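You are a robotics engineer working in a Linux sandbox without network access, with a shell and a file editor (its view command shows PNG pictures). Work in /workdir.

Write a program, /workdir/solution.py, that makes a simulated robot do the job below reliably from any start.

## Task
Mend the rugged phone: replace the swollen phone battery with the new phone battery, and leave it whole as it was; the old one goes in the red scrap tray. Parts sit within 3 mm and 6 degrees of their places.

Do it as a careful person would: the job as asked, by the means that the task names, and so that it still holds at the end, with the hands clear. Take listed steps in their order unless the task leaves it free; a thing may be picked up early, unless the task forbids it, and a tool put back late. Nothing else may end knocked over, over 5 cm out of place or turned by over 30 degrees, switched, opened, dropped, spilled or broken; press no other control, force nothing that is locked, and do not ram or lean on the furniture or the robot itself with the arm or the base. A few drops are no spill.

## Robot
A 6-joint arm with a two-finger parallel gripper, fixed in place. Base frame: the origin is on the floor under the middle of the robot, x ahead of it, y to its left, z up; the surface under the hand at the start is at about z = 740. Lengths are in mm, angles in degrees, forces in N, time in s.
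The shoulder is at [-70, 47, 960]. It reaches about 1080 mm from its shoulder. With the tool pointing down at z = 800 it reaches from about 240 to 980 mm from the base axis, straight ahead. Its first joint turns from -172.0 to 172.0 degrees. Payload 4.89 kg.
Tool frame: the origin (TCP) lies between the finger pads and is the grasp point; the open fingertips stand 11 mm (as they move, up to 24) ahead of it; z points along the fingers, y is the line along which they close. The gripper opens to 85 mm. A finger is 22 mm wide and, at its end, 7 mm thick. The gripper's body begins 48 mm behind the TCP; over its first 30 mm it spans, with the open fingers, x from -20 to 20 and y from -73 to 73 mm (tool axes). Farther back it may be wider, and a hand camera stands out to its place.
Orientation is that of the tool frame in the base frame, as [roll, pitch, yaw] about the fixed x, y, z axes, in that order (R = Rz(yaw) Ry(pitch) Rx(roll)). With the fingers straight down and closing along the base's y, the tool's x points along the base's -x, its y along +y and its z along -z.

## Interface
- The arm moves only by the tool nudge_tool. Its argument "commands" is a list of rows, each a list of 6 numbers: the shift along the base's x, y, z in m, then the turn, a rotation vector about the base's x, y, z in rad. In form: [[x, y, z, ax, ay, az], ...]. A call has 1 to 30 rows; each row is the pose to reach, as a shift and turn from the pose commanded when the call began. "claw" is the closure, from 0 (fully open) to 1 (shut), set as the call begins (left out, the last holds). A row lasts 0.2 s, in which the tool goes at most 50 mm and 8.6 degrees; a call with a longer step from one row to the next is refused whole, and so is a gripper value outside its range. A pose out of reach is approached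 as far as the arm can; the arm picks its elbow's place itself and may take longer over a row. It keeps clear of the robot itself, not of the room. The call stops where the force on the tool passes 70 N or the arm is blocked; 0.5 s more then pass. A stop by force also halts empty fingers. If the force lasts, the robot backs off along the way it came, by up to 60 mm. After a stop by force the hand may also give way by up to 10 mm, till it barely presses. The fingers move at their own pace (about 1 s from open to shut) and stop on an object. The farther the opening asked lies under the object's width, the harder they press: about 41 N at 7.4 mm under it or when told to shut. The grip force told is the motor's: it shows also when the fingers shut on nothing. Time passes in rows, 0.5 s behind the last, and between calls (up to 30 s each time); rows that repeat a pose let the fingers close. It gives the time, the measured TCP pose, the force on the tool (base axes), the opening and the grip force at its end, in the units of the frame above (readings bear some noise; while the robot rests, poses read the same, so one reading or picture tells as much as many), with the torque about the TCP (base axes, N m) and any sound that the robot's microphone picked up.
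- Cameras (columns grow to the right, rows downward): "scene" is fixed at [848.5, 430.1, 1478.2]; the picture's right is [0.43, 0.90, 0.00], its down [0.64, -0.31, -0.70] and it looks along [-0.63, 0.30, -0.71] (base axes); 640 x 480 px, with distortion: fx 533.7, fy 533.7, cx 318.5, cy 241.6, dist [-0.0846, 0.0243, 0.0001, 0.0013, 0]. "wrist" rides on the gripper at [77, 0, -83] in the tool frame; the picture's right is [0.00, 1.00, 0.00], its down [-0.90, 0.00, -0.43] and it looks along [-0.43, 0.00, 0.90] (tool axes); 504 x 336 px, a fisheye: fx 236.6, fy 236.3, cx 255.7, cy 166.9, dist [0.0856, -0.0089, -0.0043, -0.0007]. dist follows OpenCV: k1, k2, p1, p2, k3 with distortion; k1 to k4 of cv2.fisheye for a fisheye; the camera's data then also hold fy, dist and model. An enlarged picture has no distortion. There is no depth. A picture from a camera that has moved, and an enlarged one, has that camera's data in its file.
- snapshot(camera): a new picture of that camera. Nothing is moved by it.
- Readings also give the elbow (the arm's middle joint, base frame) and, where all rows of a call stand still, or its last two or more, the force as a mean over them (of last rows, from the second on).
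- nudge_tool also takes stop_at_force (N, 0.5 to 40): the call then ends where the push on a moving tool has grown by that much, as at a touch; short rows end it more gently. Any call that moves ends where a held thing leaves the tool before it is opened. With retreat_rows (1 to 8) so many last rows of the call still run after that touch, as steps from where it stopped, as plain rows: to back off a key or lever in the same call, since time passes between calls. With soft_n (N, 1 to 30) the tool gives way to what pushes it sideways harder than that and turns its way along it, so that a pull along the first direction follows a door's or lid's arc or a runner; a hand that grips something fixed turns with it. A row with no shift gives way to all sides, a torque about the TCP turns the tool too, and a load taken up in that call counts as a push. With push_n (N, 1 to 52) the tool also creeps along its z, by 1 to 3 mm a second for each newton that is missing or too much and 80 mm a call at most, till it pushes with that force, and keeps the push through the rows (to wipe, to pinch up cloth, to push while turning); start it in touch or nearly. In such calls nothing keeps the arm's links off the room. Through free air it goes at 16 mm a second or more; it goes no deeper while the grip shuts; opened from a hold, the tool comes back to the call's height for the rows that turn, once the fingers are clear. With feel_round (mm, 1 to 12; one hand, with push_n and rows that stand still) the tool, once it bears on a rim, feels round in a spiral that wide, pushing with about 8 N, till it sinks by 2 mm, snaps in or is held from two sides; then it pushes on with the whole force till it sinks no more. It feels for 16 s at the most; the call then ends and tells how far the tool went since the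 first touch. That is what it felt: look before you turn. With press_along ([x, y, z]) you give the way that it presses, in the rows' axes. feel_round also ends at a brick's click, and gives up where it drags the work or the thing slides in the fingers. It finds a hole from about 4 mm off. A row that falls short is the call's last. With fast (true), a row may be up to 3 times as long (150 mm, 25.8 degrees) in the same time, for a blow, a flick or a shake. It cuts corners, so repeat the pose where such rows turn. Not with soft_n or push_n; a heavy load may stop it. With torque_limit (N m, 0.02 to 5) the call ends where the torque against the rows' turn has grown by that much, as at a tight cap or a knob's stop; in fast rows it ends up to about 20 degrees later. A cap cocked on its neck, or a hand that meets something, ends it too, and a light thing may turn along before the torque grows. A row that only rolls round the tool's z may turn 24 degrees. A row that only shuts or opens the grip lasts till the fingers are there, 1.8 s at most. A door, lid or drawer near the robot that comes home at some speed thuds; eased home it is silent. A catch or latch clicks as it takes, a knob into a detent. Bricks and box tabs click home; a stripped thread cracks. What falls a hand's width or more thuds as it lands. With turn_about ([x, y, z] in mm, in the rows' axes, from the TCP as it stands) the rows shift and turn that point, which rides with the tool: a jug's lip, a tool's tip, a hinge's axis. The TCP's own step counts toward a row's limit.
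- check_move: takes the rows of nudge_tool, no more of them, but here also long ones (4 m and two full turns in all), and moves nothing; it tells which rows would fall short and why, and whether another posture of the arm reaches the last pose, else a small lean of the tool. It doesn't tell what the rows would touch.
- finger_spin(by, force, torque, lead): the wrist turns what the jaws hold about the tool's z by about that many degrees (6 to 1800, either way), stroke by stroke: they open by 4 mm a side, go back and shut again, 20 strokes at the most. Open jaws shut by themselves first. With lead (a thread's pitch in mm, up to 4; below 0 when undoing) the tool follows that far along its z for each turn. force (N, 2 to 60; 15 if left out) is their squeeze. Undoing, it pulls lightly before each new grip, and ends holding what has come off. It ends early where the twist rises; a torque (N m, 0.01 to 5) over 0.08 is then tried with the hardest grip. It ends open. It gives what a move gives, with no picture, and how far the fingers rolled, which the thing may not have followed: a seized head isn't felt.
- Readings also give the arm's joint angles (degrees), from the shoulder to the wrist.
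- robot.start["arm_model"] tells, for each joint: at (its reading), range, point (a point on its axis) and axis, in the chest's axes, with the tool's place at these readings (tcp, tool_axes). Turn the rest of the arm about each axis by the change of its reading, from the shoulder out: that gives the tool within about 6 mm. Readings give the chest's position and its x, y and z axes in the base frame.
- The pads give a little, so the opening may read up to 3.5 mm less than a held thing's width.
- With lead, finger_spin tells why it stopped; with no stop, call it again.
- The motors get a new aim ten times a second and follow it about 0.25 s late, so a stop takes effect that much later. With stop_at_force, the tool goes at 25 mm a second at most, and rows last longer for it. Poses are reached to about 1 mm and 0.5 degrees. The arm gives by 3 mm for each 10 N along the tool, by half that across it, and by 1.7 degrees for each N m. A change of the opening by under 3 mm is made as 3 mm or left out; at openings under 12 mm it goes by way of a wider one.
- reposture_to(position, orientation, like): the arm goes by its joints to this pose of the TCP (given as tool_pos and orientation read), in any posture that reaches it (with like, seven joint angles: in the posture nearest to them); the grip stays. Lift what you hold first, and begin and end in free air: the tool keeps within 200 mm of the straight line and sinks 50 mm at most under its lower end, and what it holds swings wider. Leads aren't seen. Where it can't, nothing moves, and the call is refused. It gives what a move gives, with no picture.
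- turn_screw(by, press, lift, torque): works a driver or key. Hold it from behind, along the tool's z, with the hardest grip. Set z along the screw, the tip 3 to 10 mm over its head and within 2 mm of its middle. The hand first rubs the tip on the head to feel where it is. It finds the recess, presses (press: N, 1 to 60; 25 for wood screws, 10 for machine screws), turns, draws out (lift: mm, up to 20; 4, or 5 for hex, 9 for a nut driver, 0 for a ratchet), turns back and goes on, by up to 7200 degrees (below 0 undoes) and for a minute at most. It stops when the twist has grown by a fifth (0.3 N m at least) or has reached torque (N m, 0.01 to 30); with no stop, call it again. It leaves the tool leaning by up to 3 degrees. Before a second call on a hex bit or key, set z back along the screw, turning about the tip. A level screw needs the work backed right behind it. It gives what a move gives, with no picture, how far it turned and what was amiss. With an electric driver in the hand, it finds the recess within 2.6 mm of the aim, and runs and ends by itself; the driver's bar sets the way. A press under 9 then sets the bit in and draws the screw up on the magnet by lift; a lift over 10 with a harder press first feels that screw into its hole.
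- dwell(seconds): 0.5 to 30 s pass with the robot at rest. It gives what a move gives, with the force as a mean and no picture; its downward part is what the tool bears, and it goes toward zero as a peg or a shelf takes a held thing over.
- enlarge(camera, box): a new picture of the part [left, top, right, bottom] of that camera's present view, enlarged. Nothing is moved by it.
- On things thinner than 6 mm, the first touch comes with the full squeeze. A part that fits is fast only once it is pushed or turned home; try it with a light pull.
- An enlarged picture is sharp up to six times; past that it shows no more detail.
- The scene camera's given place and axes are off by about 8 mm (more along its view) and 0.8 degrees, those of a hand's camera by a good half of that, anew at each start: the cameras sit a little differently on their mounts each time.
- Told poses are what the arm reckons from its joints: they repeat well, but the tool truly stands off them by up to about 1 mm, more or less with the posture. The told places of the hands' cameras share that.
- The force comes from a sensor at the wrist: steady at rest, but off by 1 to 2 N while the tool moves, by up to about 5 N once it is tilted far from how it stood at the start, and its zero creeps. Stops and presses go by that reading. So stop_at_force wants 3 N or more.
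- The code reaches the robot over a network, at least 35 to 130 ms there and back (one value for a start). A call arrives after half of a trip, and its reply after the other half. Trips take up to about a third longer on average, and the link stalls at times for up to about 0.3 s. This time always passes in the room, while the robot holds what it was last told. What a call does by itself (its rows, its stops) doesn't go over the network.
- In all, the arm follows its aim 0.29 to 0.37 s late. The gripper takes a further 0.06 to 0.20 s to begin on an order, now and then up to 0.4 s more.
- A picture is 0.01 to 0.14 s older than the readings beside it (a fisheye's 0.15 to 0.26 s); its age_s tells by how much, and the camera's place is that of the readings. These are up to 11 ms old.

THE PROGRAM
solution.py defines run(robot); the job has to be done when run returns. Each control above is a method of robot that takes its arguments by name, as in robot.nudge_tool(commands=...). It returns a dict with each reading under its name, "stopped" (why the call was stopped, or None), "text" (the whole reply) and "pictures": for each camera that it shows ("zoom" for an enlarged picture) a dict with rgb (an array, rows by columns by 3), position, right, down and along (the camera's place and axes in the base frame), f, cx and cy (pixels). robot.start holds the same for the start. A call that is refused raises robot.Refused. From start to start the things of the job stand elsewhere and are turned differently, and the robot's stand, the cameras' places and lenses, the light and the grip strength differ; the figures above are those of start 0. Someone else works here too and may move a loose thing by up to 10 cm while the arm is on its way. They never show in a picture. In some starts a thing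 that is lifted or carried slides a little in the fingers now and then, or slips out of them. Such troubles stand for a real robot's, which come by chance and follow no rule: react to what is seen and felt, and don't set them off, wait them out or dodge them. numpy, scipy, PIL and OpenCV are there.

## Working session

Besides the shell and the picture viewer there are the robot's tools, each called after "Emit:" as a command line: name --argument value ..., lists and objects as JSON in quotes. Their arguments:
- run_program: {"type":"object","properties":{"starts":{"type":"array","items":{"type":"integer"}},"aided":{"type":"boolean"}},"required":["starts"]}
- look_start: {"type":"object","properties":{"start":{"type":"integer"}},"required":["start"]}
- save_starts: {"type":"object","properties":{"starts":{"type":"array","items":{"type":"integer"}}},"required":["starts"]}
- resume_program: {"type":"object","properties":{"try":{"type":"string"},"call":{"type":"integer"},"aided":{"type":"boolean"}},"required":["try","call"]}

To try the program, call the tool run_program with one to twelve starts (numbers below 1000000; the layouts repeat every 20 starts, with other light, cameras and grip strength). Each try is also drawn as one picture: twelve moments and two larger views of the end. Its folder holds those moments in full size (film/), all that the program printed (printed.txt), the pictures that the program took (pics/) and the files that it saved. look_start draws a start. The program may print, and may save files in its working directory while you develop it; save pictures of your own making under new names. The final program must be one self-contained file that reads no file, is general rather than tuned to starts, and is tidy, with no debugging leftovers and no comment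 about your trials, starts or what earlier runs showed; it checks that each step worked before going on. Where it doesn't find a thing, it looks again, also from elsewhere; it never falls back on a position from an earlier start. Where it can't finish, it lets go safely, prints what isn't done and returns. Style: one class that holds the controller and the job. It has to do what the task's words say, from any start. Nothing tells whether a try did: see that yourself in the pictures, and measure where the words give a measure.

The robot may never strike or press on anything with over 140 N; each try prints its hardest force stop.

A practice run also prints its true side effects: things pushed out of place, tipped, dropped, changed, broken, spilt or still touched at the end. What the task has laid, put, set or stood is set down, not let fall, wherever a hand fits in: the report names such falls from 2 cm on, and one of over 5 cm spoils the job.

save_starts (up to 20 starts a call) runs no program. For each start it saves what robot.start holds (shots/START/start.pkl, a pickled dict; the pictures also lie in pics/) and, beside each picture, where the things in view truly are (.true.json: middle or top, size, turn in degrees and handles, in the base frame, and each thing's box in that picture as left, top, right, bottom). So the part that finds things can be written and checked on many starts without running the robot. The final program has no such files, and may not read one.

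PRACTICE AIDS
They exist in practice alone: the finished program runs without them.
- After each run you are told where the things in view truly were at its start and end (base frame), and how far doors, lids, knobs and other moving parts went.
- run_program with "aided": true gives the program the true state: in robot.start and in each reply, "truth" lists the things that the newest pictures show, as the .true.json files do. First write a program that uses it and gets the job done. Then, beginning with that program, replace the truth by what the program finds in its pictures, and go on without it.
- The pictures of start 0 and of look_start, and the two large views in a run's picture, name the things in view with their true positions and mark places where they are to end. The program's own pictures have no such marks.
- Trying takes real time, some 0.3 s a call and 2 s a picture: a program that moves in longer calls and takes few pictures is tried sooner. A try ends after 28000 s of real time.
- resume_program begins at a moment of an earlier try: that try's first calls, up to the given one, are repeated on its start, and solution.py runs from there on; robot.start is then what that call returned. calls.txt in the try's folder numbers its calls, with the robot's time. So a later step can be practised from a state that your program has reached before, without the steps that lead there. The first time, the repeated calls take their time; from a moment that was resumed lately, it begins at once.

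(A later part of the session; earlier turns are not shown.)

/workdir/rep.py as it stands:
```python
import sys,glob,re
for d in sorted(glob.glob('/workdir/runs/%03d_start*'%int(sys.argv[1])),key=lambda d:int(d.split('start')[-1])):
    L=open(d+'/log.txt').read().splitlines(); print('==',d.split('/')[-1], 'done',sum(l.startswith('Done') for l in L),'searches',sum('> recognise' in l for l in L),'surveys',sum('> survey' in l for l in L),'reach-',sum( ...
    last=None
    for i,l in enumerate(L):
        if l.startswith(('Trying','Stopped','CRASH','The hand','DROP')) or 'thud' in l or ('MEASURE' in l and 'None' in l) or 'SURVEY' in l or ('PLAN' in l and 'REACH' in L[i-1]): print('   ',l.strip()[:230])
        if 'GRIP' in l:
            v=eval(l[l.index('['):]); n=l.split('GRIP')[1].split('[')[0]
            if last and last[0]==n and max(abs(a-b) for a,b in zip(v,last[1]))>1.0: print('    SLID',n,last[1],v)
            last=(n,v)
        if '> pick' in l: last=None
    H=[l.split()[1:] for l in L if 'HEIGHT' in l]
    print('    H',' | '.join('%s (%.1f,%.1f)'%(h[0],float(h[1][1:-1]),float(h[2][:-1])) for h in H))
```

Emit:
run_program --starts '[323,325,327,328,330,331,334,339]' --aided true

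```text
start 323: the program ran to its end; ended at 1133 s after 542 calls; force stops 0; side effects: none; picture: runs/030_start323/film.png
truly, at the start (base frame, mm): new phone battery middle [-6.0, 434.0, 744.0], turned -150.0 degrees; phone back cover middle [210.0, 545.0, 776.0], turned 0.0 degrees; red scrap tray top [435.0, 560.0, 744.0], turned 0.0 degrees; scrap tray middle [435.0, 560.0, 751.0], turned 0.0 degrees; speed controller middle [635.0, 520.0, 744.0], turned 0.0 degrees; flight controller middle [635.0, 610.0, 744.0], turned 0.0 degrees; motor arm middle [756.0, 511.0, 757.0], turned -178.0 degrees; motor arm middle [756.0, 570.0, 757.0], turned 178.0 degrees
truly, at the end (base frame, mm): phone back cover middle [210.0, 545.0, 776.0], turned 0.0 degrees; swollen phone battery middle [435.0, 560.0, 748.0], turned 0.0 degrees; red scrap tray top [435.0, 560.0, 744.0], turned 0.0 degrees; scrap tray middle [435.0, 560.0, 751.0], turned 0.0 degrees; speed controller middle [635.0, 520.0, 744.0], turned 0.0 degrees; flight controller middle [635.0, 610.0, 744.0], turned 0.0 degrees; drone camera middle [635.0, 682.0, 752.0], turned 0.0 degrees; motor arm middle [756.0, 570.0, 757.0], turned 178.0 degrees; motor arm middle [756.0, 511.0, 757.0], turned -178.0 degrees; motor arm middle [756.0, 635.0, 757.0], turned -179.0 degrees; motor arm middle [756.0, 695.0, 757.0], turned 179.0 degrees; leaflet middle [87.0, 789.0, 873.0], turned 16.0 degrees
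DROP connector shield [-92.01, -95.96, 19.0, -0.0, 0.0, 0.08]
Trying again: the connector shield slipped out of the fingers.
DROP battery connector [-28.08, -43.12, 19.2, 0.0, 0.0, 0.0]
Trying again: the battery connector slipped out of the fingers.
DROP swollen battery [37.44, 1.77, 19.5, 0.0, 0.0, 0.04]
Trying again: the swollen battery slipped out of the fingers.
DROP new battery [-190.97, -98.9, 18.66, -0.11, -0.19, -134.18]
Trying again: the new battery slipped out of the fingers.
Trying again: the fingers found no room beside the battery connector.
Trying again: the fingers found no room beside the battery connector.
Trying again: the fingers found no room beside the battery connector.
Trying again: there is no way to take the connector shield.
Trying again: there is no way to take the connector shield.
Trying again: there is no way to take the connector shield.
Trying again: there is no way to take the connector shield.
Trying again: there is no way to take the connector shield.
Trying again: there is no way to take the connector shield.
DROP connector shield [57.18, -69.04, 18.79, 0.01, -0.02, 0.23]
Trying again: the connector shield slipped out of the fingers.

start 325: the program ran to its end; ended at 832 s after 465 calls; force stops 0; side effects: none; picture: runs/030_start325/film.png
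truly, at the start (base frame, mm): new phone battery middle [75.0, 488.0, 744.0], turned -52.0 degrees; phone back cover middle [360.0, 545.0, 776.0], turned 0.0 degrees; red scrap tray top [585.0, 560.0, 744.0], turned 0.0 degrees; scrap tray middle [585.0, 560.0, 751.0], turned 0.0 degrees; leaflet middle [275.0, 773.0, 873.0], turned -13.0 degrees
truly, at the end (base frame, mm): phone back cover middle [360.0, 545.0, 776.0], turned 0.0 degrees; swollen phone battery middle [584.0, 560.0, 748.0], turned 0.0 degrees; red scrap tray top [585.0, 560.0, 744.0], turned 0.0 degrees; scrap tray middle [585.0, 560.0, 751.0], turned 0.0 degrees; speed controller middle [785.0, 520.0, 744.0], turned 0.0 degrees; flight controller middle [785.0, 610.0, 744.0], turned 0.0 degrees; drone camera middle [785.0, 682.0, 752.0], turned 0.0 degrees; motor arm middle [906.0, 570.0, 757.0], turned 178.0 degrees; motor arm middle [906.0, 511.0, 757.0], turned -178.0 degrees; motor arm middle [906.0, 634.0, 757.0], turned -179.0 degrees; motor arm middle [906.0, 695.0, 757.0], turned 179.0 degrees; leaflet middle [275.0, 773.0, 873.0], turned -13.0 degrees
DROP connector shield [-20.69, -13.32, 18.9, 0.1, 0.0, -0.13]
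Trying again: the connector shield slipped out of the fingers.
DROP battery connector [-33.29, -13.05, 18.7, 0.1, -0.0, -0.04]
Trying again: the battery connector slipped out of the fingers.
DROP new battery [-137.94, -29.34, 18.77, 0.19, -0.05, -27.3]
Trying again: the new battery slipped out of the fingers.
DROP battery connector [-33.51, -12.59, 19.03, -0.1, -0.07, -0.24]
Trying again: the battery connector slipped out of the fingers.
DROP back cover [-0.16, -44.63, 18.36, -0.1, 0.03, -0.07]
Trying again: the back cover slipped out of the fingers.

start 327: the program ran to its end; ended at 1043 s after 539 calls; force stops 0; side effects: none; picture: runs/030_start327/film.png
truly, at the start (base frame, mm): new phone battery middle [591.0, 89.0, 744.0], turned -72.0 degrees; phone back cover middle [545.0, -210.0, 776.0], turned -90.0 degrees; red scrap tray top [560.0, -435.0, 744.0], turned -90.0 degrees
truly, at the end (base frame, mm): phone back cover middle [545.0, -210.0, 776.0], turned -90.0 degrees; swollen phone battery middle [560.0, -435.0, 748.0], turned 90.0 degrees; red scrap tray top [560.0, -435.0, 744.0], turned -90.0 degrees; scrap tray middle [560.0, -435.0, 751.0], turned -90.0 degrees; speed controller middle [520.0, -635.0, 744.0], turned -90.0 degrees; flight controller middle [610.0, -635.0, 744.0], turned -90.0 degrees; drone camera middle [683.0, -635.0, 752.0], turned -90.0 degrees; motor arm middle [570.0, -756.0, 757.0], turned 88.0 degrees; leaflet middle [786.0, -220.0, 873.0], turned -88.0 degrees; motor arm middle [512.0, -756.0, 757.0], turned 92.0 degrees; motor arm middle [635.0, -756.0, 757.0], turned 91.0 degrees; motor arm middle [695.0, -756.0, 757.0], turned 89.0 degrees
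DROP connector shield [-28.68, -10.42, 19.0, 0.3, 0.2, -0.09]
Trying again: the connector shield slipped out of the fingers.
DROP battery connector [-27.52, -14.13, 18.8, 0.1, 0.0, -0.08]
Trying again: the battery connector slipped out of the fingers.
DROP swollen battery [65.9, 3.42, 19.5, 0.0, 0.0, -0.09]
Trying again: the swollen battery slipped out of the fingers.
DROP new battery [-167.57, 27.96, 18.88, -0.01, 0.34, 10.6]
Trying again: the new battery slipped out of the fingers.
DROP battery connector [-19.38, -103.23, 18.92, 0.1, -0.07, 163.56]
Trying again: the battery connector slipped out of the fingers.
DROP connector shield [-10.24, -120.23, 19.07, 0.03, 0.51, -0.17]
Trying again: the connector shield slipped out of the fingers.

start 328: the program ran to its end; ended at 876 s after 475 calls; force stops 0; side effects: none; picture: runs/030_start328/film.png
truly, at the start (base frame, mm): new phone battery middle [143.0, 365.0, 744.0], turned 106.0 degrees; phone back cover middle [260.0, 545.0, 776.0], turned 0.0 degrees; red scrap tray top [485.0, 560.0, 744.0], turned 0.0 degrees; scrap tray middle [485.0, 560.0, 751.0], turned 0.0 degrees
truly, at the end (base frame, mm): phone back cover middle [260.0, 545.0, 776.0], turned 0.0 degrees; swollen phone battery middle [485.0, 561.0, 748.0], turned 0.0 degrees; red scrap tray top [485.0, 560.0, 744.0], turned 0.0 degrees; scrap tray middle [485.0, 560.0, 751.0], turned 0.0 degrees; speed controller middle [685.0, 520.0, 744.0], turned 0.0 degrees; flight controller middle [685.0, 610.0, 744.0], turned 0.0 degrees; drone camera middle [685.0, 682.0, 752.0], turned 0.0 degrees; motor arm middle [806.0, 570.0, 757.0], turned 178.0 degrees; motor arm middle [806.0, 511.0, 757.0], turned -178.0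 degrees; motor arm middle [806.0, 635.0, 757.0], turned -179.0 degrees; motor arm middle [806.0, 695.0, 757.0], turned 179.0 degrees; leaflet middle [243.0, 844.0, 873.0], turned 6.0 degrees
DROP connector shield [-22.04, -26.2, 19.0, 0.1, 0.0, 0.08]
Trying again: the connector shield slipped out of the fingers.
DROP battery connector [14.85, -90.23, 19.1, 0.0, 0.0, -0.07]
Trying again: the battery connector slipped out of the fingers.
DROP new battery [-92.33, -146.41, 18.87, -0.11, -0.15, 85.92]
Trying again: the new battery slipped out of the fingers.
DROP battery connector [15.68, -91.13, 18.72, -0.1, -0.07, 16.16]
Trying again: the battery connector slipped out of the fingers.
Trying again: the fingers didn't close on the battery connector.
DROP connector shield [-25.38, -107.34, 18.67, 0.01, 0.08, 1.77]
Trying again: the connector shield slipped out of the fingers.
DROP back cover [10.64, -117.04, 19.05, 0.1, 0.02, 0.0]
Trying again: the back cover slipped out of the fingers.

start 330: the program ran to its end; ended at 831 s after 447 calls; force stops 0; side effects: none; picture: runs/030_start330/film.png
truly, at the start (base frame, mm): new phone battery middle [64.0, 666.0, 744.0], turned 180.0 degrees; phone back cover middle [210.0, 545.0, 776.0], turned 0.0 degrees; red scrap tray top [435.0, 560.0, 744.0], turned 0.0 degrees
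truly, at the end (base frame, mm): phone back cover middle [210.0, 545.0, 776.0], turned 0.0 degrees; swollen phone battery middle [434.0, 560.0, 748.0], turned 0.0 degrees; red scrap tray top [435.0, 560.0, 744.0], turned 0.0 degrees; scrap tray middle [435.0, 560.0, 751.0], turned 0.0 degrees; speed controller middle [635.0, 520.0, 744.0], turned 0.0 degrees; flight controller middle [635.0, 610.0, 744.0], turned 0.0 degrees; drone camera middle [635.0, 682.0, 752.0], turned 0.0 degrees; leaflet middle [326.0, 811.0, 873.0], turned -2.0 degrees; motor arm middle [756.0, 570.0, 757.0], turned 178.0 degrees; motor arm middle [756.0, 511.0, 757.0], turned -178.0 degrees; motor arm middle [756.0, 635.0, 757.0], turned -179.0 degrees; motor arm middle [756.0, 695.0, 757.0], turned 179.0 degrees
DROP connector shield [-92.53, -96.46, 18.9, 0.1, -0.0, 0.01]
Trying again: the connector shield slipped out of the fingers.
DROP battery connector [-32.1, -85.37, 18.7, 0.0, 0.0, -0.03]
Trying again: the battery connector slipped out of the fingers.
DROP new battery [-64.93, 63.03, 19.16, -0.1, -0.02, -94.07]
Trying again: the new battery slipped out of the fingers.
DROP battery connector [-46.04, -78.77, 19.61, 0.0, -0.06, -2.26]
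Trying again: the battery connector slipped out of the fingers.
DROP connector shield [-36.17, -98.41, 19.2, 0.1, 0.1, -1.77]
Trying again: the connector shield slipped out of the fingers.
DROP back cover [1.7, -58.55, 18.91, 0.1, -0.09, 0.02]
Trying again: the back cover slipped out of the fingers.

start 331: the program ran to its end; ended at 950 s after 477 calls; force stops 0; side effects: none; picture: runs/030_start331/film.png
truly, at the start (base frame, mm): new phone battery middle [75.0, 734.0, 744.0], turned -165.0 degrees; phone back cover middle [210.0, 645.0, 776.0], turned 0.0 degrees; red scrap tray top [435.0, 660.0, 744.0], turned 0.0 degrees; scrap tray middle [435.0, 660.0, 751.0], turned 0.0 degrees
truly, at the end (base frame, mm): phone back cover middle [210.0, 645.0, 776.0], turned 0.0 degrees; swollen phone battery middle [434.0, 660.0, 748.0], turned 0.0 degrees; red scrap tray top [435.0, 660.0, 744.0], turned 0.0 degrees; scrap tray middle [435.0, 660.0, 751.0], turned 0.0 degrees; speed controller middle [635.0, 620.0, 744.0], turned 0.0 degrees; flight controller middle [635.0, 710.0, 744.0], turned 0.0 degrees; drone camera middle [635.0, 782.0, 752.0], turned 0.0 degrees; motor arm middle [756.0, 670.0, 757.0], turned 178.0 degrees; motor arm middle [756.0, 611.0, 757.0], turned -178.0 degrees; motor arm middle [756.0, 735.0, 757.0], turned -179.0 degrees; motor arm middle [756.0, 795.0, 757.0], turned 179.0 degrees; leaflet middle [98.0, 915.0, 873.0], turned 8.0 degrees
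DROP connector shield [-21.94, -12.86, 19.21, 0.1, -0.1, -0.09]
Trying again: the connector shield slipped out of the fingers.
DROP battery connector [-34.56, -12.83, 18.9, 0.2, 0.0, -0.03]
Trying again: the battery connector slipped out of the fingers.
DROP new battery [-13.69, 21.43, 18.94, 0.19, -0.24, -39.6]
Trying again: the new battery slipped out of the fingers.
DROP battery connector [-55.72, -65.63, 19.72, 0.2, 0.03, 101.26]
Trying again: the battery connector slipped out of the fingers.
DROP connector shield [-25.12, -96.04, 18.69, 0.01, -0.01, -0.14]
Trying again: the connector shield slipped out of the fingers.

start 334: the program ran to its end; ended at 823 s after 453 calls; force stops 0; side effects: none; picture: runs/030_start334/film.png
truly, at the start (base frame, mm): new phone battery middle [200.0, 369.0, 744.0], turned 27.0 degrees; phone back cover middle [260.0, 545.0, 776.0], turned 0.0 degrees; red scrap tray top [485.0, 560.0, 744.0], turned 0.0 degrees; scrap tray middle [485.0, 560.0, 751.0], turned 0.0 degrees; leaflet middle [320.0, 765.0, 873.0], turned 12.0 degrees
truly, at the end (base frame, mm): phone back cover middle [260.0, 545.0, 776.0], turned 0.0 degrees; swollen phone battery middle [485.0, 560.0, 748.0], turned 0.0 degrees; red scrap tray top [485.0, 560.0, 744.0], turned 0.0 degrees; scrap tray middle [485.0, 560.0, 751.0], turned 0.0 degrees; speed controller middle [685.0, 520.0, 744.0], turned 0.0 degrees; flight controller middle [685.0, 610.0, 744.0], turned 0.0 degrees; drone camera middle [685.0, 682.0, 752.0], turned 0.0 degrees; leaflet middle [320.0, 765.0, 873.0], turned 12.0 degrees; motor arm middle [806.0, 570.0, 757.0], turned 178.0 degrees; motor arm middle [806.0, 511.0, 757.0], turned -178.0 degrees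; motor arm middle [806.0, 635.0, 757.0], turned -179.0 degrees; motor arm middle [806.0, 695.0, 757.0], turned 179.0 degrees
DROP connector shield [-1.08, -53.84, 19.4, 0.0, 0.0, -0.05]
Trying again: the connector shield slipped out of the fingers.
DROP battery connector [-34.88, -11.19, 18.6, 0.0, 0.0, -0.06]
Trying again: the battery connector slipped out of the fingers.
DROP battery connector [-51.19, -33.85, 19.22, -0.0, -0.07, -0.18]
Trying again: the battery connector slipped out of the fingers.
DROP connector shield [-16.69, -13.12, 18.81, 0.01, -0.05, -0.26]
Trying again: the connector shield slipped out of the fingers.
DROP back cover [47.59, -259.13, 18.74, -0.0, 0.01, -0.01]
Trying again: the back cover slipped out of the fingers.

start 339: the program ran to its end; ended at 725 s after 414 calls; force stops 0; side effects: none; picture: runs/030_start339/film.png
truly, at the start (base frame, mm): new phone battery middle [217.0, 399.0, 744.0], turned 23.0 degrees; phone back cover middle [310.0, 545.0, 776.0], turned 0.0 degrees; red scrap tray top [535.0, 560.0, 744.0], turned 0.0 degrees; leaflet middle [275.0, 776.0, 873.0], turned -8.0 degrees
truly, at the end (base frame, mm): phone back cover middle [310.0, 545.0, 776.0], turned 0.0 degrees; swollen phone battery middle [549.0, 548.0, 748.0], turned -2.0 degrees; red scrap tray top [535.0, 560.0, 744.0], turned 0.0 degrees; scrap tray middle [535.0, 560.0, 751.0], turned 0.0 degrees; speed controller middle [735.0, 520.0, 744.0], turned 0.0 degrees; flight controller middle [735.0, 610.0, 744.0], turned 0.0 degrees; drone camera middle [735.0, 682.0, 752.0], turned 0.0 degrees; motor arm middle [856.0, 570.0, 757.0], turned 178.0 degrees; motor arm middle [856.0, 511.0, 757.0], turned -178.0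 degrees; motor arm middle [856.0, 634.0, 757.0], turned -179.0 degrees; motor arm middle [856.0, 695.0, 757.0], turned 179.0 degrees; leaflet middle [275.0, 776.0, 873.0], turned -8.0 degrees
DROP connector shield [-15.05, -67.73, 19.1, -0.0, -0.1, -0.12]
Trying again: the connector shield slipped out of the fingers.
DROP swollen battery [210.68, 14.06, 18.9, 0.0, 0.0, 0.07]
Trying again: the swollen battery slipped out of the fingers.
DROP new battery [-48.51, -90.05, 18.77, -0.21, -0.16, 14.06]
Trying again: the new battery slipped out of the fingers.
DROP battery connector [2.44, -28.69, 19.02, 0.0, -0.07, 0.21]
Trying again: the battery connector slipped out of the fingers.
DROP connector shield [31.25, -129.42, 19.01, -0.1, -0.02, -0.38]
Trying again: the connector shield slipped out of the fingers.
```

```bash
cd /workdir && python3 rep.py 30 | sed -n 1,60p | cut -c1-220; grep -n "MEASURE\|Trying\|SPOTS\|Done\|PLAN" runs/030_start323/log.txt | cut -c1-200 | sed -n 20,90p
```

```text
== 030_start323 done 10 searches 7 surveys 15 reach- 4 ['t1133']
    DROP connector shield [-92.01, -95.96, 19.0, -0.0, 0.0, 0.08]
    Trying again: the connector shield slipped out of the fingers.
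    SURVEY connector shield [-91.3, -83.67, -22.0, 0.0, 0.0, 10.93]
    DROP battery connector [-28.08, -43.12, 19.2, 0.0, 0.0, 0.0]
    Trying again: the battery connector slipped out of the fingers.
    SURVEY battery connector [-61.94, -87.74, -22.0, 0.0, 0.0, 51.56]
    DROP swollen battery [37.44, 1.77, 19.5, 0.0, 0.0, 0.04]
    Trying again: the swollen battery slipped out of the fingers.
    SURVEY swollen battery [38.38, 1.06, 2.07, -1.12, -3.82, -0.41]
    PLAN 1s swollen battery axis 0 grasp [37.24, 1.12, 19.11, -3.82, -0.0, 89.59] room 0.4 goal [225.13, 14.42, -0.92, 0.0, -1.12, 90.01] part [225.13, 14.7, -18.0, -0.0, 0.0, 0.01]
    DROP new battery [-190.97, -98.9, 18.66, -0.11, -0.19, -134.18]
    Trying again: the new battery slipped out of the fingers.
    SURVEY new battery [-190.5, -99.13, -22.0, 0.0, 0.0, -133.65]
    Trying again: the fingers found no room beside the battery connector.
    Trying again: the fingers found no room beside the battery connector.
    PLAN 2s battery connector axis 1 grasp [-62.18, -87.73, 2.5, 0.0, 0.0, 51.55] room 0.5 goal [-15.5, -126.0, 2.5, 0.0, -0.0, 0.0] part [-15.5, -126.0, -22.0, 0.0, 0.0, 0.0]
    Trying again: the fingers found no room beside the battery connector.
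    PLAN 2s battery connector axis 0 grasp [-51.72, -86.42, 4.5, 0.0, -9.17, 141.56] room 1.1 goal [-8.0, -133.24, 4.5, 0.0, -9.17, 90.0] part [-15.5, -126.0, -22.0, 0.0, 0.0, 0.0]
    MEASURE connector shield None
    MEASURE connector shield None
    SURVEY connector shield [-93.23, -84.66, -19.47, -0.73, 47.02, 10.2]
    Trying again: there is no way to take the connector shield.
    SURVEY connector shield [-93.0, -84.49, -19.62, -0.61, 47.3, 10.4]
    Trying again: there is no way to take the connector shield.
    SURVEY connector shield [-93.01, -84.56, -19.54, -0.48, 47.03, 10.49]
    Trying again: there is no way to take the connector shield.
    SURVEY connector shield [-93.05, -84.67, -19.54, -0.73, 47.6, 10.43]
    Trying again: there is no way to take the connector shield.
    SURVEY connector shield [-93.09, -84.7, -19.57, -0.48, 47.02, 10.53]
    Trying again: there is no way to take the connector shield.
    SURVEY connector shield [-93.01, -84.73, -19.33, -0.67, 47.38, 10.28]
    Trying again: there is no way to take the connector shield.
    SURVEY connector shield [-93.15, -84.68, -19.32, -0.49, 46.96, 10.43]
    PLAN 1s connector shield axis 1 grasp [-89.83, -83.89, 8.36, -0.33, -0.0, 10.78] room -1.4 goal [100.41, -118.0, 2.22, 0.0, -38.96, -0.0] part [115.16, -118.0, -21.44, 0.0, 8.0, 0.0]
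    SURVEY connector shield [113.56, -117.95, -22.0, 0.0, 0.0, -0.04]
    DROP connector shield [57.18, -69.04, 18.79, 0.01, -0.02, 0.23]
    Trying again: the connector shield slipped out of the fingers.
    SURVEY connector shield [31.79, -67.98, -9.56, 179.87, -0.11, 94.44]
    PLAN 3s connector shield axis 1 grasp [31.96, -70.46, 0.01, -0.13, 0.0, 94.44] room 2.1 goal [-112.5, -119.96, -0.34, -0.13, 0.0, 0.0] part [-110.01, -119.99, -9.91, 179.87, -0.11, 0.0]
    SURVEY connector shield [-109.58, -120.06, -9.21, 179.95, 0.72, 0.3]
    PLAN 3s connector shield axis 1 grasp [-100.73, -120.01, 1.61, -0.08, 55.0, 0.23] room 2.1 goal [-126.61, -120.0, 0.4, 0.0, -33.75, -0.0] part [-116.0, -120.0, -8.7, -180.0, -88.04, -0.0]
    SURVEY connector shield [-119.43, -119.89, -15.34, 1.2, -71.8, 178.84]
    PLAN 2s connector shield axis 1 grasp [-102.27, -119.77, 3.16, 0.42, -27.5, 179.78] room 2.1 goal [-97.78, -120.0, 0.08, 0.0, 44.31, 0.0] part [-110.0, -120.0, -22.0, 0.0, 0.0, -0.0]
    H -0.43 (-0.1,0.0) | 1.26 (0.4,0.4) | 0.78 (0.5,-0.1) | 0.75 (0.1,-0.1)
== 030_start325 done 10 searches 6 surveys 7 reach- 0 ['t832']
    DROP connector shield [-20.69, -13.32, 18.9, 0.1, 0.0, -0.13]
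    Trying again: the connector shield slipped out of the fingers.
    SURVEY connector shield [-23.86, -7.32, 0.0, 0.0, 0.0, -8.46]
    PLAN 2s connector shield axis 1 grasp [-30.29, -6.37, 26.57, 0.0, -0.0, -8.46] room 2.1 goal [-32.5, -120.0, 4.58, 0.0, -0.0, 0.0] part [-26.0, -120.0, -22.0, 0.0, 0.0, 0.0]
    DROP battery connector [-33.29, -13.05, 18.7, 0.1, -0.0, -0.04]
    Trying again: the battery connector slipped out of the fingers.
    SURVEY battery connector [-46.96, -11.16, 1.42, 1.47, 12.01, 20.74]
    PLAN 2s battery connector axis 1 grasp [-42.67, -10.29, 28.92, 1.51, 18.33, 20.91] room 1.7 goal [-91.0, -116.0, 5.8, 0.0, 6.32, 0.0] part [-89.5, -116.0, -22.0, 0.0, 0.0, -0.0]
    DROP new battery [-137.94, -29.34, 18.77, 0.19, -0.05, -27.3]
    Trying again: the new battery slipped out of the fingers.
    SURVEY new battery [-140.22, -30.39, -14.26, 2.29, -8.89, -39.13]
    PLAN 2s new battery axis 0 grasp [-142.34, -28.82, 2.61, -8.89, 0.0, 50.87] room 1.9 goal [58.0, -114.56, -4.93, 0.0, 2.29, -90.0] part [58.0, -114.0, -22.0, 0.0, 0.0, 180.0]
    SLID  new battery  [0.3, 0.11, -23.54, -0.21, 0.34, -179.99] [0.35, 0.13, -23.57, -0.22, 0.18, 179.97]
    DROP battery connector [-33.51, -12.59, 19.03, -0.1, -0.07, -0.24]
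200:Done: unplug the battery connector.
204:  SPOTS [[22.0, -114.0], [82.0, -116.0], [142.0, -114.0]]
225:  MEASURE scrap tray [225.04, 14.78, -22.0, 0.0, 0.0, 0.02]
232:  MEASURE swollen battery [23.14, 0.06, 0.0, 0.0, 0.0, 0.04]
234:  PLAN 0s swollen battery axis 1 grasp [23.14, 0.06, 23.06, 0.0, -0.0, 0.04] room -1.3 goal [225.04, 14.78, 5.06, 0.0, 0.0, 0.02] part [225.04, 14.78, -18.0, 0.0, 0.0, 0.02]
249:Trying again: the swollen battery slipped out of the fingers.
253:  SPOTS [[22.0, -114.0], [82.0, -116.0], [142.0, -114.0]]
259:  MEASURE scrap tray [225.13, 14.7, -22.0, 0.0, 0.0, 0.01]
271:  PLAN 1s swollen battery axis 0 grasp [37.24, 1.12, 19.11, -3.82, -0.0, 89.59] room 0.4 goal [225.13, 14.42, -0.92, 0.0, -1.12, 90.01] part [225.13, 14.7, -18.0, -0.0, 0.0, 0.01]
294:  MEASURE scrap tray [225.11, 14.83, -22.0, 0.0, 0.0, 0.02]
302:  MEASURE swollen battery [224.85, 15.01, -18.0, 0.0, 0.0, 0.01]
303:Done: put the swollen battery in the scrap tray.
307:  SPOTS [[22.0, -114.0], [82.0, -116.0], [142.0, -114.0]]
332:  MEASURE new battery [-216.06, -110.41, -22.0, 0.0, 0.0, -149.96]
371:Trying again: the new battery slipped out of the fingers.
375:  SPOTS [[22.0, -116.0], [82.0, -114.0], [142.0, -116.0]]
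389:  MEASURE new battery [-190.5, -99.13, -22.0, 0.0, 0.0, -133.65]
470:  MEASURE new battery [23.42, 0.11, 0.0, 0.0, 0.0, 0.02]
471:Done: put in the new battery.
474:  SPOTS [[-8.0, -126.0], [48.0, -104.0], [-116.0, -160.0]]
482:  MEASURE battery connector [-61.69, -87.49, -22.0, 0.0, 0.0, 51.59]
490:Trying again: the fingers found no room beside the battery connector.
494:  SPOTS [[-8.0, -128.0], [46.0, -100.0], [-116.0, -160.0]]
502:  MEASURE battery connector [-62.1, -87.4, -22.0, 0.0, 0.0, 51.57]
509:Trying again: the fingers found no room beside the battery connector.
513:  SPOTS [[-8.0, -126.0], [48.0, -104.0], [-116.0, -160.0]]
521:  MEASURE battery connector [-62.18, -87.73, -22.0, 0.0, 0.0, 51.55]
525:  PLAN 2s battery connector axis 1 grasp [-62.18, -87.73, 2.5, 0.0, 0.0, 51.55] room 0.5 goal [-15.5, -126.0, 2.5, 0.0, -0.0, 0.0] part [-15.5, -126.0, -22.0, 0.0, 0.0, 0.0]
532:Trying again: the fingers found no room beside the battery connector.
536:  SPOTS [[-8.0, -126.0], [48.0, -104.0], [-116.0, -160.0]]
544:  MEASURE battery connector [-62.05, -87.8, -22.0, 0.0, 0.0, 51.56]
548:  PLAN 2s battery connector axis 0 grasp [-51.72, -86.42, 4.5, 0.0, -9.17, 141.56] room 1.1 goal [-8.0, -133.24, 4.5, 0.0, -9.17, 90.0] part [-15.5, -126.0, -22.0, 0.0, 0.0, 0.0]
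575:  MEASURE battery connector [-15.4, -125.6, -22.0, 0.0, 0.0, 0.08]
653:  MEASURE battery connector [-26.8, -0.02, 0.0, 0.0, 0.0, 0.12]
654:Done: plug in the battery connector.
658:  SPOTS [[16.0, -118.0], [-140.0, -134.0], [118.0, -120.0]]
668:  MEASURE connector shield None
688:  MEASURE connector shield None
697:Trying again: there is no way to take the connector shield.
700:  SPOTS [[92.0, -120.0], [128.0, -170.0], [152.0, -114.0]]
710:Trying again: there is no way to take the connector shield.
713:  SPOTS [[90.0, -120.0], [128.0, -168.0], [150.0, -112.0]]
723:Trying again: there is no way to take the connector shield.
726:  SPOTS [[120.0, -120.0], [10.0, -118.0], [128.0, -180.0]]
736:Trying again: there is no way to take the connector shield.
739:  SPOTS [[118.0, -120.0], [14.0, -118.0], [128.0, -180.0]]
749:Trying again: there is no way to take the connector shield.
752:  SPOTS [[120.0, -120.0], [10.0, -118.0], [128.0, -180.0]]
762:Trying again: there is no way to take the connector shield.
765:  SPOTS [[116.0, -118.0], [128.0, -178.0], [10.0, -118.0]]
781:  PLAN 1s connector shield axis 1 grasp [-89.83, -83.89, 8.36, -0.33, -0.0, 10.78] room -1.4 goal [100.41, -118.0, 2.22, 0.0, -38.96, -0.0] part [115.16, -118.0, -21.44, 0.0, 8.0, 0.0]
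813:  MEASURE connector shield [113.56, -117.95, -22.0, 0.0, 0.0, -0.04]
858:Trying again: the connector shield slipped out of the fingers.
862:  SPOTS [[-110.0, -120.0], [118.0, -120.0], [128.0, -180.0]]
874:  PLAN 3s connector shield axis 1 grasp [31.96, -70.46, 0.01, -0.13, 0.0, 94.44] room 2.1 goal [-112.5, -119.96, -0.34, -0.13, 0.0, 0.0] part [-110.01, -119.99, -9.91, 179.87, -0.11, 0.0]
906:  PLAN 3s connector shield axis 1 grasp [-100.73, -120.01, 1.61, -0.08, 55.0, 0.23] room 2.1 goal [-126.61, -120.0, 0.4, 0.0, -33.75, -0.0] part [-116.0, -120.0, -8.7, -180.0, -88.04, -0.0]
935:  PLAN 2s connector shield axis 1 grasp [-102.27, -119.77, 3.16, 0.42, -27.5, 179.78] room 2.1 goal [-97.78, -120.0, 0.08, 0.0, 44.31, 0.0] part [-110.0, -120.0, -22.0, 0.0, 0.0, -0.0]
962:  MEASURE connector shield [-106.74, -119.79, -22.0, 0.0, 0.0, 0.28]
1043:  MEASURE connector shield [-20.58, 0.13, 0.0, 0.0, 0.0, -0.06]
1044:Done: fit the connector shield.
1048:  SPOTS [[-182.0, -154.0], [-242.0, -156.0], [-222.0, -98.0]]
1054:  MEASURE back cover [5.89, -220.65, -22.0, 0.0, 0.0, 0.02]
1128:  MEASURE back cover [0.16, -0.14, 0.0, 0.0, 0.0, 0.03]
1129:Done: fit the back cover.
1132:  SPOTS [[-24.0, -116.0], [-84.0, -114.0], [-54.0, -168.0]]
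1138:  MEASURE scrap tray [225.12, 14.86, -22.0, 0.0, 0.0, 0.03]
1146:  MEASURE swollen battery [224.94, 15.16, -18.0, 0.0, 0.0, 0.02]
1147:Done: see that the swollen battery is still in the tray.
```

```bash
cd /workdir && sed -n '474,575p' runs/030_start323/log.txt | cut -c1-200 | grep -v "^      " | head -90; sed -n '658,700p' runs/030_start323/log.txt | cut -c1-200
```

```text
  SPOTS [[-8.0, -126.0], [48.0, -104.0], [-116.0, -160.0]]
  > observe battery connector
  > measure battery connector
    #219 t399 [-56.71, -79.82, 58.0, 0.1, 0.0, 51.7] err [-1.0, 0.1, 0.0] F [0.9, -0.6, 0.3] op 85.2 0.2 j6 10.5  
    #220 t400 [-55.81, -79.72, 53.3, 0.2, 0.0, 51.7] err [-0.1, 0.2, 0.3] F [0.6, 0.2, 0.0] op 85.2 0.1 j6 10.4  
  MEASURE battery connector [-61.69, -87.49, -22.0, 0.0, 0.0, 51.59]
  > pick
    #222 t402 [-56.21, -79.92, 58.4, 0.2, -0.1, 51.7] err [-0.5, -0.0, 0.4] F [0.4, -0.5, -0.5] op 85.2 0.0 j6 10.4  
    #223 t403 [-62.91, -87.92, 58.3, 0.2, 0.0, 51.7] err [-0.9, -0.0, 0.3] F [0.6, 0.1, 0.3] op 26.8 0.1 j6 10.7  
    #224 t405 [-62.81, -87.92, 17.5, 0.2, 0.0, 51.7] err [-0.8, -0.0, 0.0] F [0.7, -0.2, 0.1] op 26.8 0.1 j6 10.7  
    #225 t406 [-62.81, -88.02, 17.5, 0.2, 0.0, 51.7] err [-0.8, -0.1, 0.0] F [0.7, 0.2, -0.2] op 26.8 0.1 j6 10.7  
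    #226 t407 [-61.71, -87.72, 17.5, 0.2, 0.0, 51.7] err [-0.3, 0.1, 0.0] F [0.5, 0.2, -0.2] op 26.8 0.0 j6 10.6  
    #227 t409 [-61.41, -87.82, 13.0, 0.2, -0.1, 51.7] err [0.0, 0.0, 0.0] F [0.7, 0.1, 0.6] op 26.8 0.1 j6 10.6 stopped in row 4: the force on the tool changed by as much as was asked; the commanded p
Trying again: the fingers found no room beside the battery connector.
  > free_spots battery connector
    #228 t410 [-61.91, -88.12, 58.1, 0.2, 0.0, 51.7] err [-0.5, -0.3, 0.0] F [0.6, 0.0, -0.3] op 26.8 0.2 j6 10.6  
    #229 t413 [27.28, -168.53, 238.4, -0.2, 0.2, -0.1] err [-0.1, -0.2, 0.4] F [0.0, 0.1, -0.1] op 85.2 0.1 j6 46.0  
  SPOTS [[-8.0, -128.0], [46.0, -100.0], [-116.0, -160.0]]
  > observe battery connector
  > measure battery connector
    #231 t415 [-55.81, -79.42, 57.9, -0.3, 0.1, 51.4] err [-0.3, 0.2, -0.1] F [0.5, -0.1, 0.1] op 84.8 0.0 j6 10.9  
    #232 t416 [-56.01, -79.42, 53.1, -0.2, 0.0, 51.4] err [-0.5, 0.2, 0.1] F [0.2, 0.1, -0.4] op 84.8 0.0 j6 10.9  
  MEASURE battery connector [-62.1, -87.4, -22.0, 0.0, 0.0, 51.57]
  > pick
    #234 t418 [-55.81, -79.72, 58.5, -0.2, 0.0, 51.4] err [-0.3, -0.1, 0.5] F [0.4, 0.2, -0.5] op 85.2 0.0 j6 10.9  
    #235 t419 [-62.91, -87.62, 58.0, -0.2, 0.1, 51.4] err [-0.5, 0.2, 0.0] F [0.5, -0.1, -0.3] op 27.2 0.1 j6 11.2  
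    #236 t421 [-62.81, -87.62, 17.7, -0.2, 0.1, 51.4] err [-0.4, 0.2, 0.2] F [0.0, 0.4, 0.1] op 27.2 0.1 j6 11.2  
    #237 t422 [-62.81, -87.62, 17.8, -0.2, 0.1, 51.4] err [-0.4, 0.2, 0.3] F [0.1, 0.4, 0.1] op 27.2 0.1 j6 11.2  
    #238 t424 [-62.11, -87.02, 13.0, -0.1, 0.1, 51.3] err [0.0, 0.0, 0.0] F [0.5, 0.0, -0.5] op 27.2 0.0 j6 11.1 stopped in row 5: the force on the tool changed by as much as was asked; the commanded 
Trying again: the fingers found no room beside the battery connector.
  > free_spots battery connector
    #239 t425 [-62.21, -87.12, 57.8, -0.2, 0.1, 51.4] err [-0.1, -0.1, -0.3] F [0.1, -0.8, -0.6] op 27.2 0.1 j6 11.1  
    #240 t427 [27.08, -168.63, 237.9, 0.1, -0.1, 0.1] err [-0.3, -0.3, -0.1] F [0.0, 0.0, -0.5] op 85.2 0.1 j6 45.9  
  SPOTS [[-8.0, -126.0], [48.0, -104.0], [-116.0, -160.0]]
  > observe battery connector
  > measure battery connector
    #242 t430 [-55.81, -79.92, 58.0, -0.1, -0.1, 51.6] err [0.1, -0.4, 0.0] F [0.4, -0.2, 0.1] op 85.2 0.0 j6 10.6  
    #243 t431 [-56.51, -80.22, 52.9, 0.0, -0.2, 51.5] err [-0.6, -0.7, -0.1] F [-0.3, -0.1, -0.4] op 85.2 0.0 j6 10.7  
  MEASURE battery connector [-62.18, -87.73, -22.0, 0.0, 0.0, 51.55]
  > plan_transfer battery connector
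  > can_reach
  REACH True
  PLAN 2s battery connector axis 1 grasp [-62.18, -87.73, 2.5, 0.0, 0.0, 51.55] room 0.5 goal [-15.5, -126.0, 2.5, 0.0, -0.0, 0.0] part [-15.5, -126.0, -22.0, 0.0, 0.0, 0.0]
  > pick
    #246 t434 [-56.31, -79.02, 58.3, 0.0, -0.2, 51.5] err [-0.4, 0.5, 0.3] F [0.2, -0.1, -0.7] op 85.2 0.0 j6 10.7  
    #247 t436 [-62.41, -88.22, 57.8, 0.0, -0.3, 51.5] err [-0.2, -0.5, -0.2] F [0.2, 0.5, 0.0] op 27.2 0.0 j6 10.9  
    #248 t437 [-62.51, -88.02, 17.3, 0.0, -0.3, 51.5] err [-0.3, -0.3, -0.2] F [0.7, 0.1, 0.0] op 27.2 0.0 j6 10.9  
    #249 t439 [-62.51, -88.02, 17.4, 0.0, -0.3, 51.5] err [-0.3, -0.3, -0.1] F [0.7, -0.1, 0.0] op 27.2 0.2 j6 10.9  
    #250 t440 [-61.91, -87.82, 11.9, 0.0, -0.3, 51.5] err [0.0, 0.0, 0.0] F [0.2, 0.2, 0.0] op 27.2 0.2 j6 10.9 stopped in row 4: the force on the tool changed by as much as was asked; the commanded p
Trying again: the fingers found no room beside the battery connector.
  > free_spots battery connector
    #251 t441 [-62.41, -87.92, 58.0, 0.0, -0.3, 51.5] err [-0.5, -0.1, -0.1] F [0.0, 0.0, -0.5] op 27.2 0.1 j6 10.9  
    #252 t444 [26.48, -168.13, 238.2, -0.1, 0.1, 0.1] err [-0.9, 0.2, 0.2] F [0.0, 0.2, -0.3] op 85.2 0.1 j6 45.9  
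  SPOTS [[-8.0, -126.0], [48.0, -104.0], [-116.0, -160.0]]
  > observe battery connector
  > measure battery connector
    #254 t446 [-56.51, -79.52, 58.2, -0.2, 0.0, 51.5] err [-0.5, 0.4, 0.2] F [0.3, 0.2, 0.2] op 85.2 0.1 j6 10.9  
    #255 t448 [-56.71, -79.92, 53.0, -0.1, 0.0, 51.4] err [-0.7, -0.0, 0.0] F [0.0, 0.5, -0.5] op 85.2 0.0 j6 10.9  
  MEASURE battery connector [-62.05, -87.8, -22.0, 0.0, 0.0, 51.56]
  > plan_transfer battery connector
  > can_reach
  REACH True
  PLAN 2s battery connector axis 0 grasp [-51.72, -86.42, 4.5, 0.0, -9.17, 141.56] room 1.1 goal [-8.0, -133.24, 4.5, 0.0, -9.17, 90.0] part [-15.5, -126.0, -22.0, 0.0, 0.0, 0.0]
  > pick
    #258 t451 [-56.51, -79.72, 58.3, -0.1, -0.1, 51.4] err [-0.5, 0.2, 0.3] F [0.1, 0.5, -0.7] op 85.2 0.1 j6 10.8  
    #259 t455 [-52.21, -86.32, 59.9, -0.2, -8.9, 141.8] err [-0.5, 0.1, 0.5] F [0.1, -0.1, -0.2] op 35.6 0.1 j6 -85.2  
    #260 t456 [-52.11, -86.22, 18.8, -0.2, -8.9, 141.7] err [-0.4, 0.2, 0.2] F [-0.2, 0.2, 0.1] op 35.6 0.1 j6 -85.1  
    #261 t458 [-52.21, -86.32, 18.8, -0.2, -8.9, 141.7] err [-0.5, 0.1, 0.2] F [-0.4, 0.1, -0.1] op 35.6 0.1 j6 -85.1  
    #262 t459 [-52.21, -86.32, 18.8, -0.2, -8.9, 141.7] err [-0.8, 0.2, 0.2] F [-0.2, 0.6, 0.1] op 35.6 0.1 j6 -85.1  
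    #263 t460 [-51.41, -86.22, 18.6, -0.2, -8.9, 141.7] err [-0.4, 0.3, -0.0] F [-0.2, 0.2, -0.6] op 35.6 0.1 j6 -85.2  
    #264 t462 [-51.51, -86.12, 4.4, -0.2, -8.9, 141.7] err [-0.5, 0.4, -0.1] F [-0.1, 0.6, -0.3] op 35.6 0.1 j6 -85.2  
    #265 t464 [-51.51, -86.12, 4.5, -0.2, -8.9, 141.7] err [-0.5, 0.4, 0.0] F [-0.3, 0.5, -0.5] op 26.8 13.7 j6 -85.2  
    #266 t466 [-51.41, -86.42, 14.7, -0.2, -8.9, 141.7] err [-0.4, 0.1, 0.2] F [-0.2, 0.3, -0.7] op 26.8 13.5 j6 -85.2  
  > set_down
    #267 t468 [-51.31, -86.42, 46.2, -0.2, -8.9, 141.7] err [-0.3, 0.1, 0.7] F [0.0, -0.1, -0.8] op 26.8 13.4 j6 -85.2  
    #268 t470 [-8.12, -132.93, 45.5, 0.1, -8.8, 90.1] err [-0.1, 0.4, -0.0] F [-0.7, 0.0, -0.3] op 26.8 13.7 j6 -40.1  
    #269 t473 [-8.32, -132.93, 14.5, 0.1, -8.8, 90.1] err [-0.3, 0.4, -0.0] F [-0.2, 0.1, 0.5] op 26.8 13.4 j6 -40.1  
    #270 t475 [-8.22, -133.03, 4.7, 0.1, -8.8, 90.1] err [0.0, 0.0, 0.0] F [0.1, 0.0, 0.5] op 26.8 13.6 j6 -40.1 stopped in row 10: the force on the tool changed by as much as was asked; the commanded
  > release
    #271 t477 [-8.22, -133.03, 4.7, 0.1, -8.8, 90.1] err [0.0, 0.0, 0.0] F [0.1, -0.5, 0.1] op 35.2 0.0 j6 -40.1  
    #272 t478 [-8.22, -133.13, 18.9, 0.1, -8.8, 90.1] err [0.0, -0.1, -0.3] F [-0.6, 0.0, -0.6] op 35.2 0.2 j6 -40.1  
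  > observe battery connector
  > measure battery connector
    #273 t479 [-8.72, -133.63, 58.8, 0.0, -9.0, 90.1] err [-0.5, -0.6, -0.6] F [-0.5, 0.3, -0.3] op 35.2 0.0 j6 -40.1  
    #274 t483 [-6.21, -126.23, 58.4, -0.0, -0.2, 0.1] err [-0.4, -0.4, 0.4] F [0.4, 0.2, -0.4] op 85.2 0.1 j6 53.4  
    #275 t484 [-6.11, -126.43, 53.3, -0.0, -0.2, 0.2] err [-0.3, -0.6, 0.3] F [-0.1, -0.1, 0.1] op 85.2 0.1 j6 53.4  
  MEASURE battery connector [-15.4, -125.6, -22.0, 0.0, 0.0, 0.08]
  SPOTS [[16.0, -118.0], [-140.0, -134.0], [118.0, -120.0]]
  > observe connector shield
  > measure connector shield
    #304 t525 [-82.11, -81.92, 57.8, -0.5, 0.0, 10.5] err [-0.6, -0.1, -0.2] F [0.1, -0.3, 0.1] op 85.2 0.1 j6 54.6  
    #305 t526 [-82.11, -82.32, 52.6, -0.4, 0.1, 10.5] err [-0.6, -0.5, -0.4] F [0.1, 0.1, 0.0] op 85.2 0.0 j6 54.6  
      fit connector shield marks pic [69] 0.15 score 0.22 [-91.74, -84.04, -22.0, 0.0, -0.0, 10.61]
      likeness 0.15
      likeness 0.39
      fit connector shield marks pic [69] 0.15 score 0.22 [-91.73, -84.04, -22.0, -0.0, 0.0, -169.38]
      fit connector shield marks pic [69] 10 score 0.21 [-91.53, -84.4, -21.87, 2.87, 0.7, -170.78]
  MEASURE connector shield None
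    #307 t527 [-82.11, -82.42, 57.6, -0.4, 0.1, 10.5] err [-0.6, -0.6, -0.4] F [0.3, 0.0, -0.6] op 85.2 0.0 j6 54.6  
    #308 t529 [-71.71, -84.32, 208.1, -0.3, 0.1, -0.1] err [-0.4, -0.6, 0.1] F [0.1, -0.2, -0.7] op 85.2 0.2 j6 63.8  
  > recognise connector shield
      fit connector shield marks pic [70] 10 score 0.68 [45.76, 19.25, -26.11, 0.02, 0.1, 87.38]
      fit connector shield marks pic [70] 10 score 0.59 [41.02, -4.64, -19.89, -0.05, -0.03, 95.65]
      fit connector shield marks pic [70] 10 score 0.75 [-41.54, -16.65, -22.5, -0.02, -0.01, -92.87]
      fit connector shield marks pic [70] 10 score 0.85 [-83.34, 3.01, -21.5, 0.0, 0.03, 1.28]
      fit connector shield marks pic [70] 10 score 0.60 [41.35, 31.45, -20.1, 0.0, -0.04, 90.23]
      fit connector shield marks pic [71] 10 score 0.43 [-84.59, 2.21, -18.5, 0.02, 0.04, 2.1]
      likeness 0.04
      likeness 0.10
      fit connector shield marks pic [71] 10 score 0.44 [-84.68, 2.13, -18.27, 0.03, -0.05, -177.85]
      fit connector shield marks pic [72] 10 score 0.38 [-39.51, -16.1, -27.08, -0.08, -0.12, -93.75]
      likeness 0.17
      likeness 0.14
      fit connector shield marks pic [73] 10 score 0.56 [47.56, 19.33, -27.83, 0.09, 0.12, 90.04]
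      likeness 0.17
      likeness 0.13
  > measure connector shield
  MEASURE connector shield None
  > survey connector shield
    #313 t532 [-40.11, -83.82, 112.8, -0.3, 0.1, -0.1] err [-0.8, -0.2, -0.2] F [0.5, -0.1, -0.2] op 85.2 0.1 j6 60.3  
    #315 t534 [-40.02, -193.62, 112.3, -0.2, 0.1, -0.1] err [-0.7, 0.0, -0.7] F [-0.1, -0.4, -0.2] op 85.2 0.0 j6 51.4  
    #317 t536 [-140.41, -84.22, 112.8, -0.3, 0.1, -0.1] err [-1.1, -0.5, -0.2] F [0.2, -0.2, -0.4] op 85.2 0.2 j6 72.0  
      fallen 24s [74, 75, 76]
      fit connector shield hull pic [74, 75, 76] 10 score 0.70 [-93.23, -84.66, -19.47, -0.73, 47.02, 10.2]
  SURVEY connector shield [-93.23, -84.66, -19.47, -0.73, 47.02, 10.2]
  > plan_transfer connector shield
Trying again: there is no way to take the connector shield.
  > free_spots connector shield
    #319 t563 [26.48, -169.03, 238.1, -0.2, 0.1, -0.1] err [-0.9, -0.7, 0.1] F [0.2, 0.2, -0.3] op 85.2 0.1 j6 46.2  
  SPOTS [[92.0, -120.0], [128.0, -170.0], [152.0, -114.0]]
```

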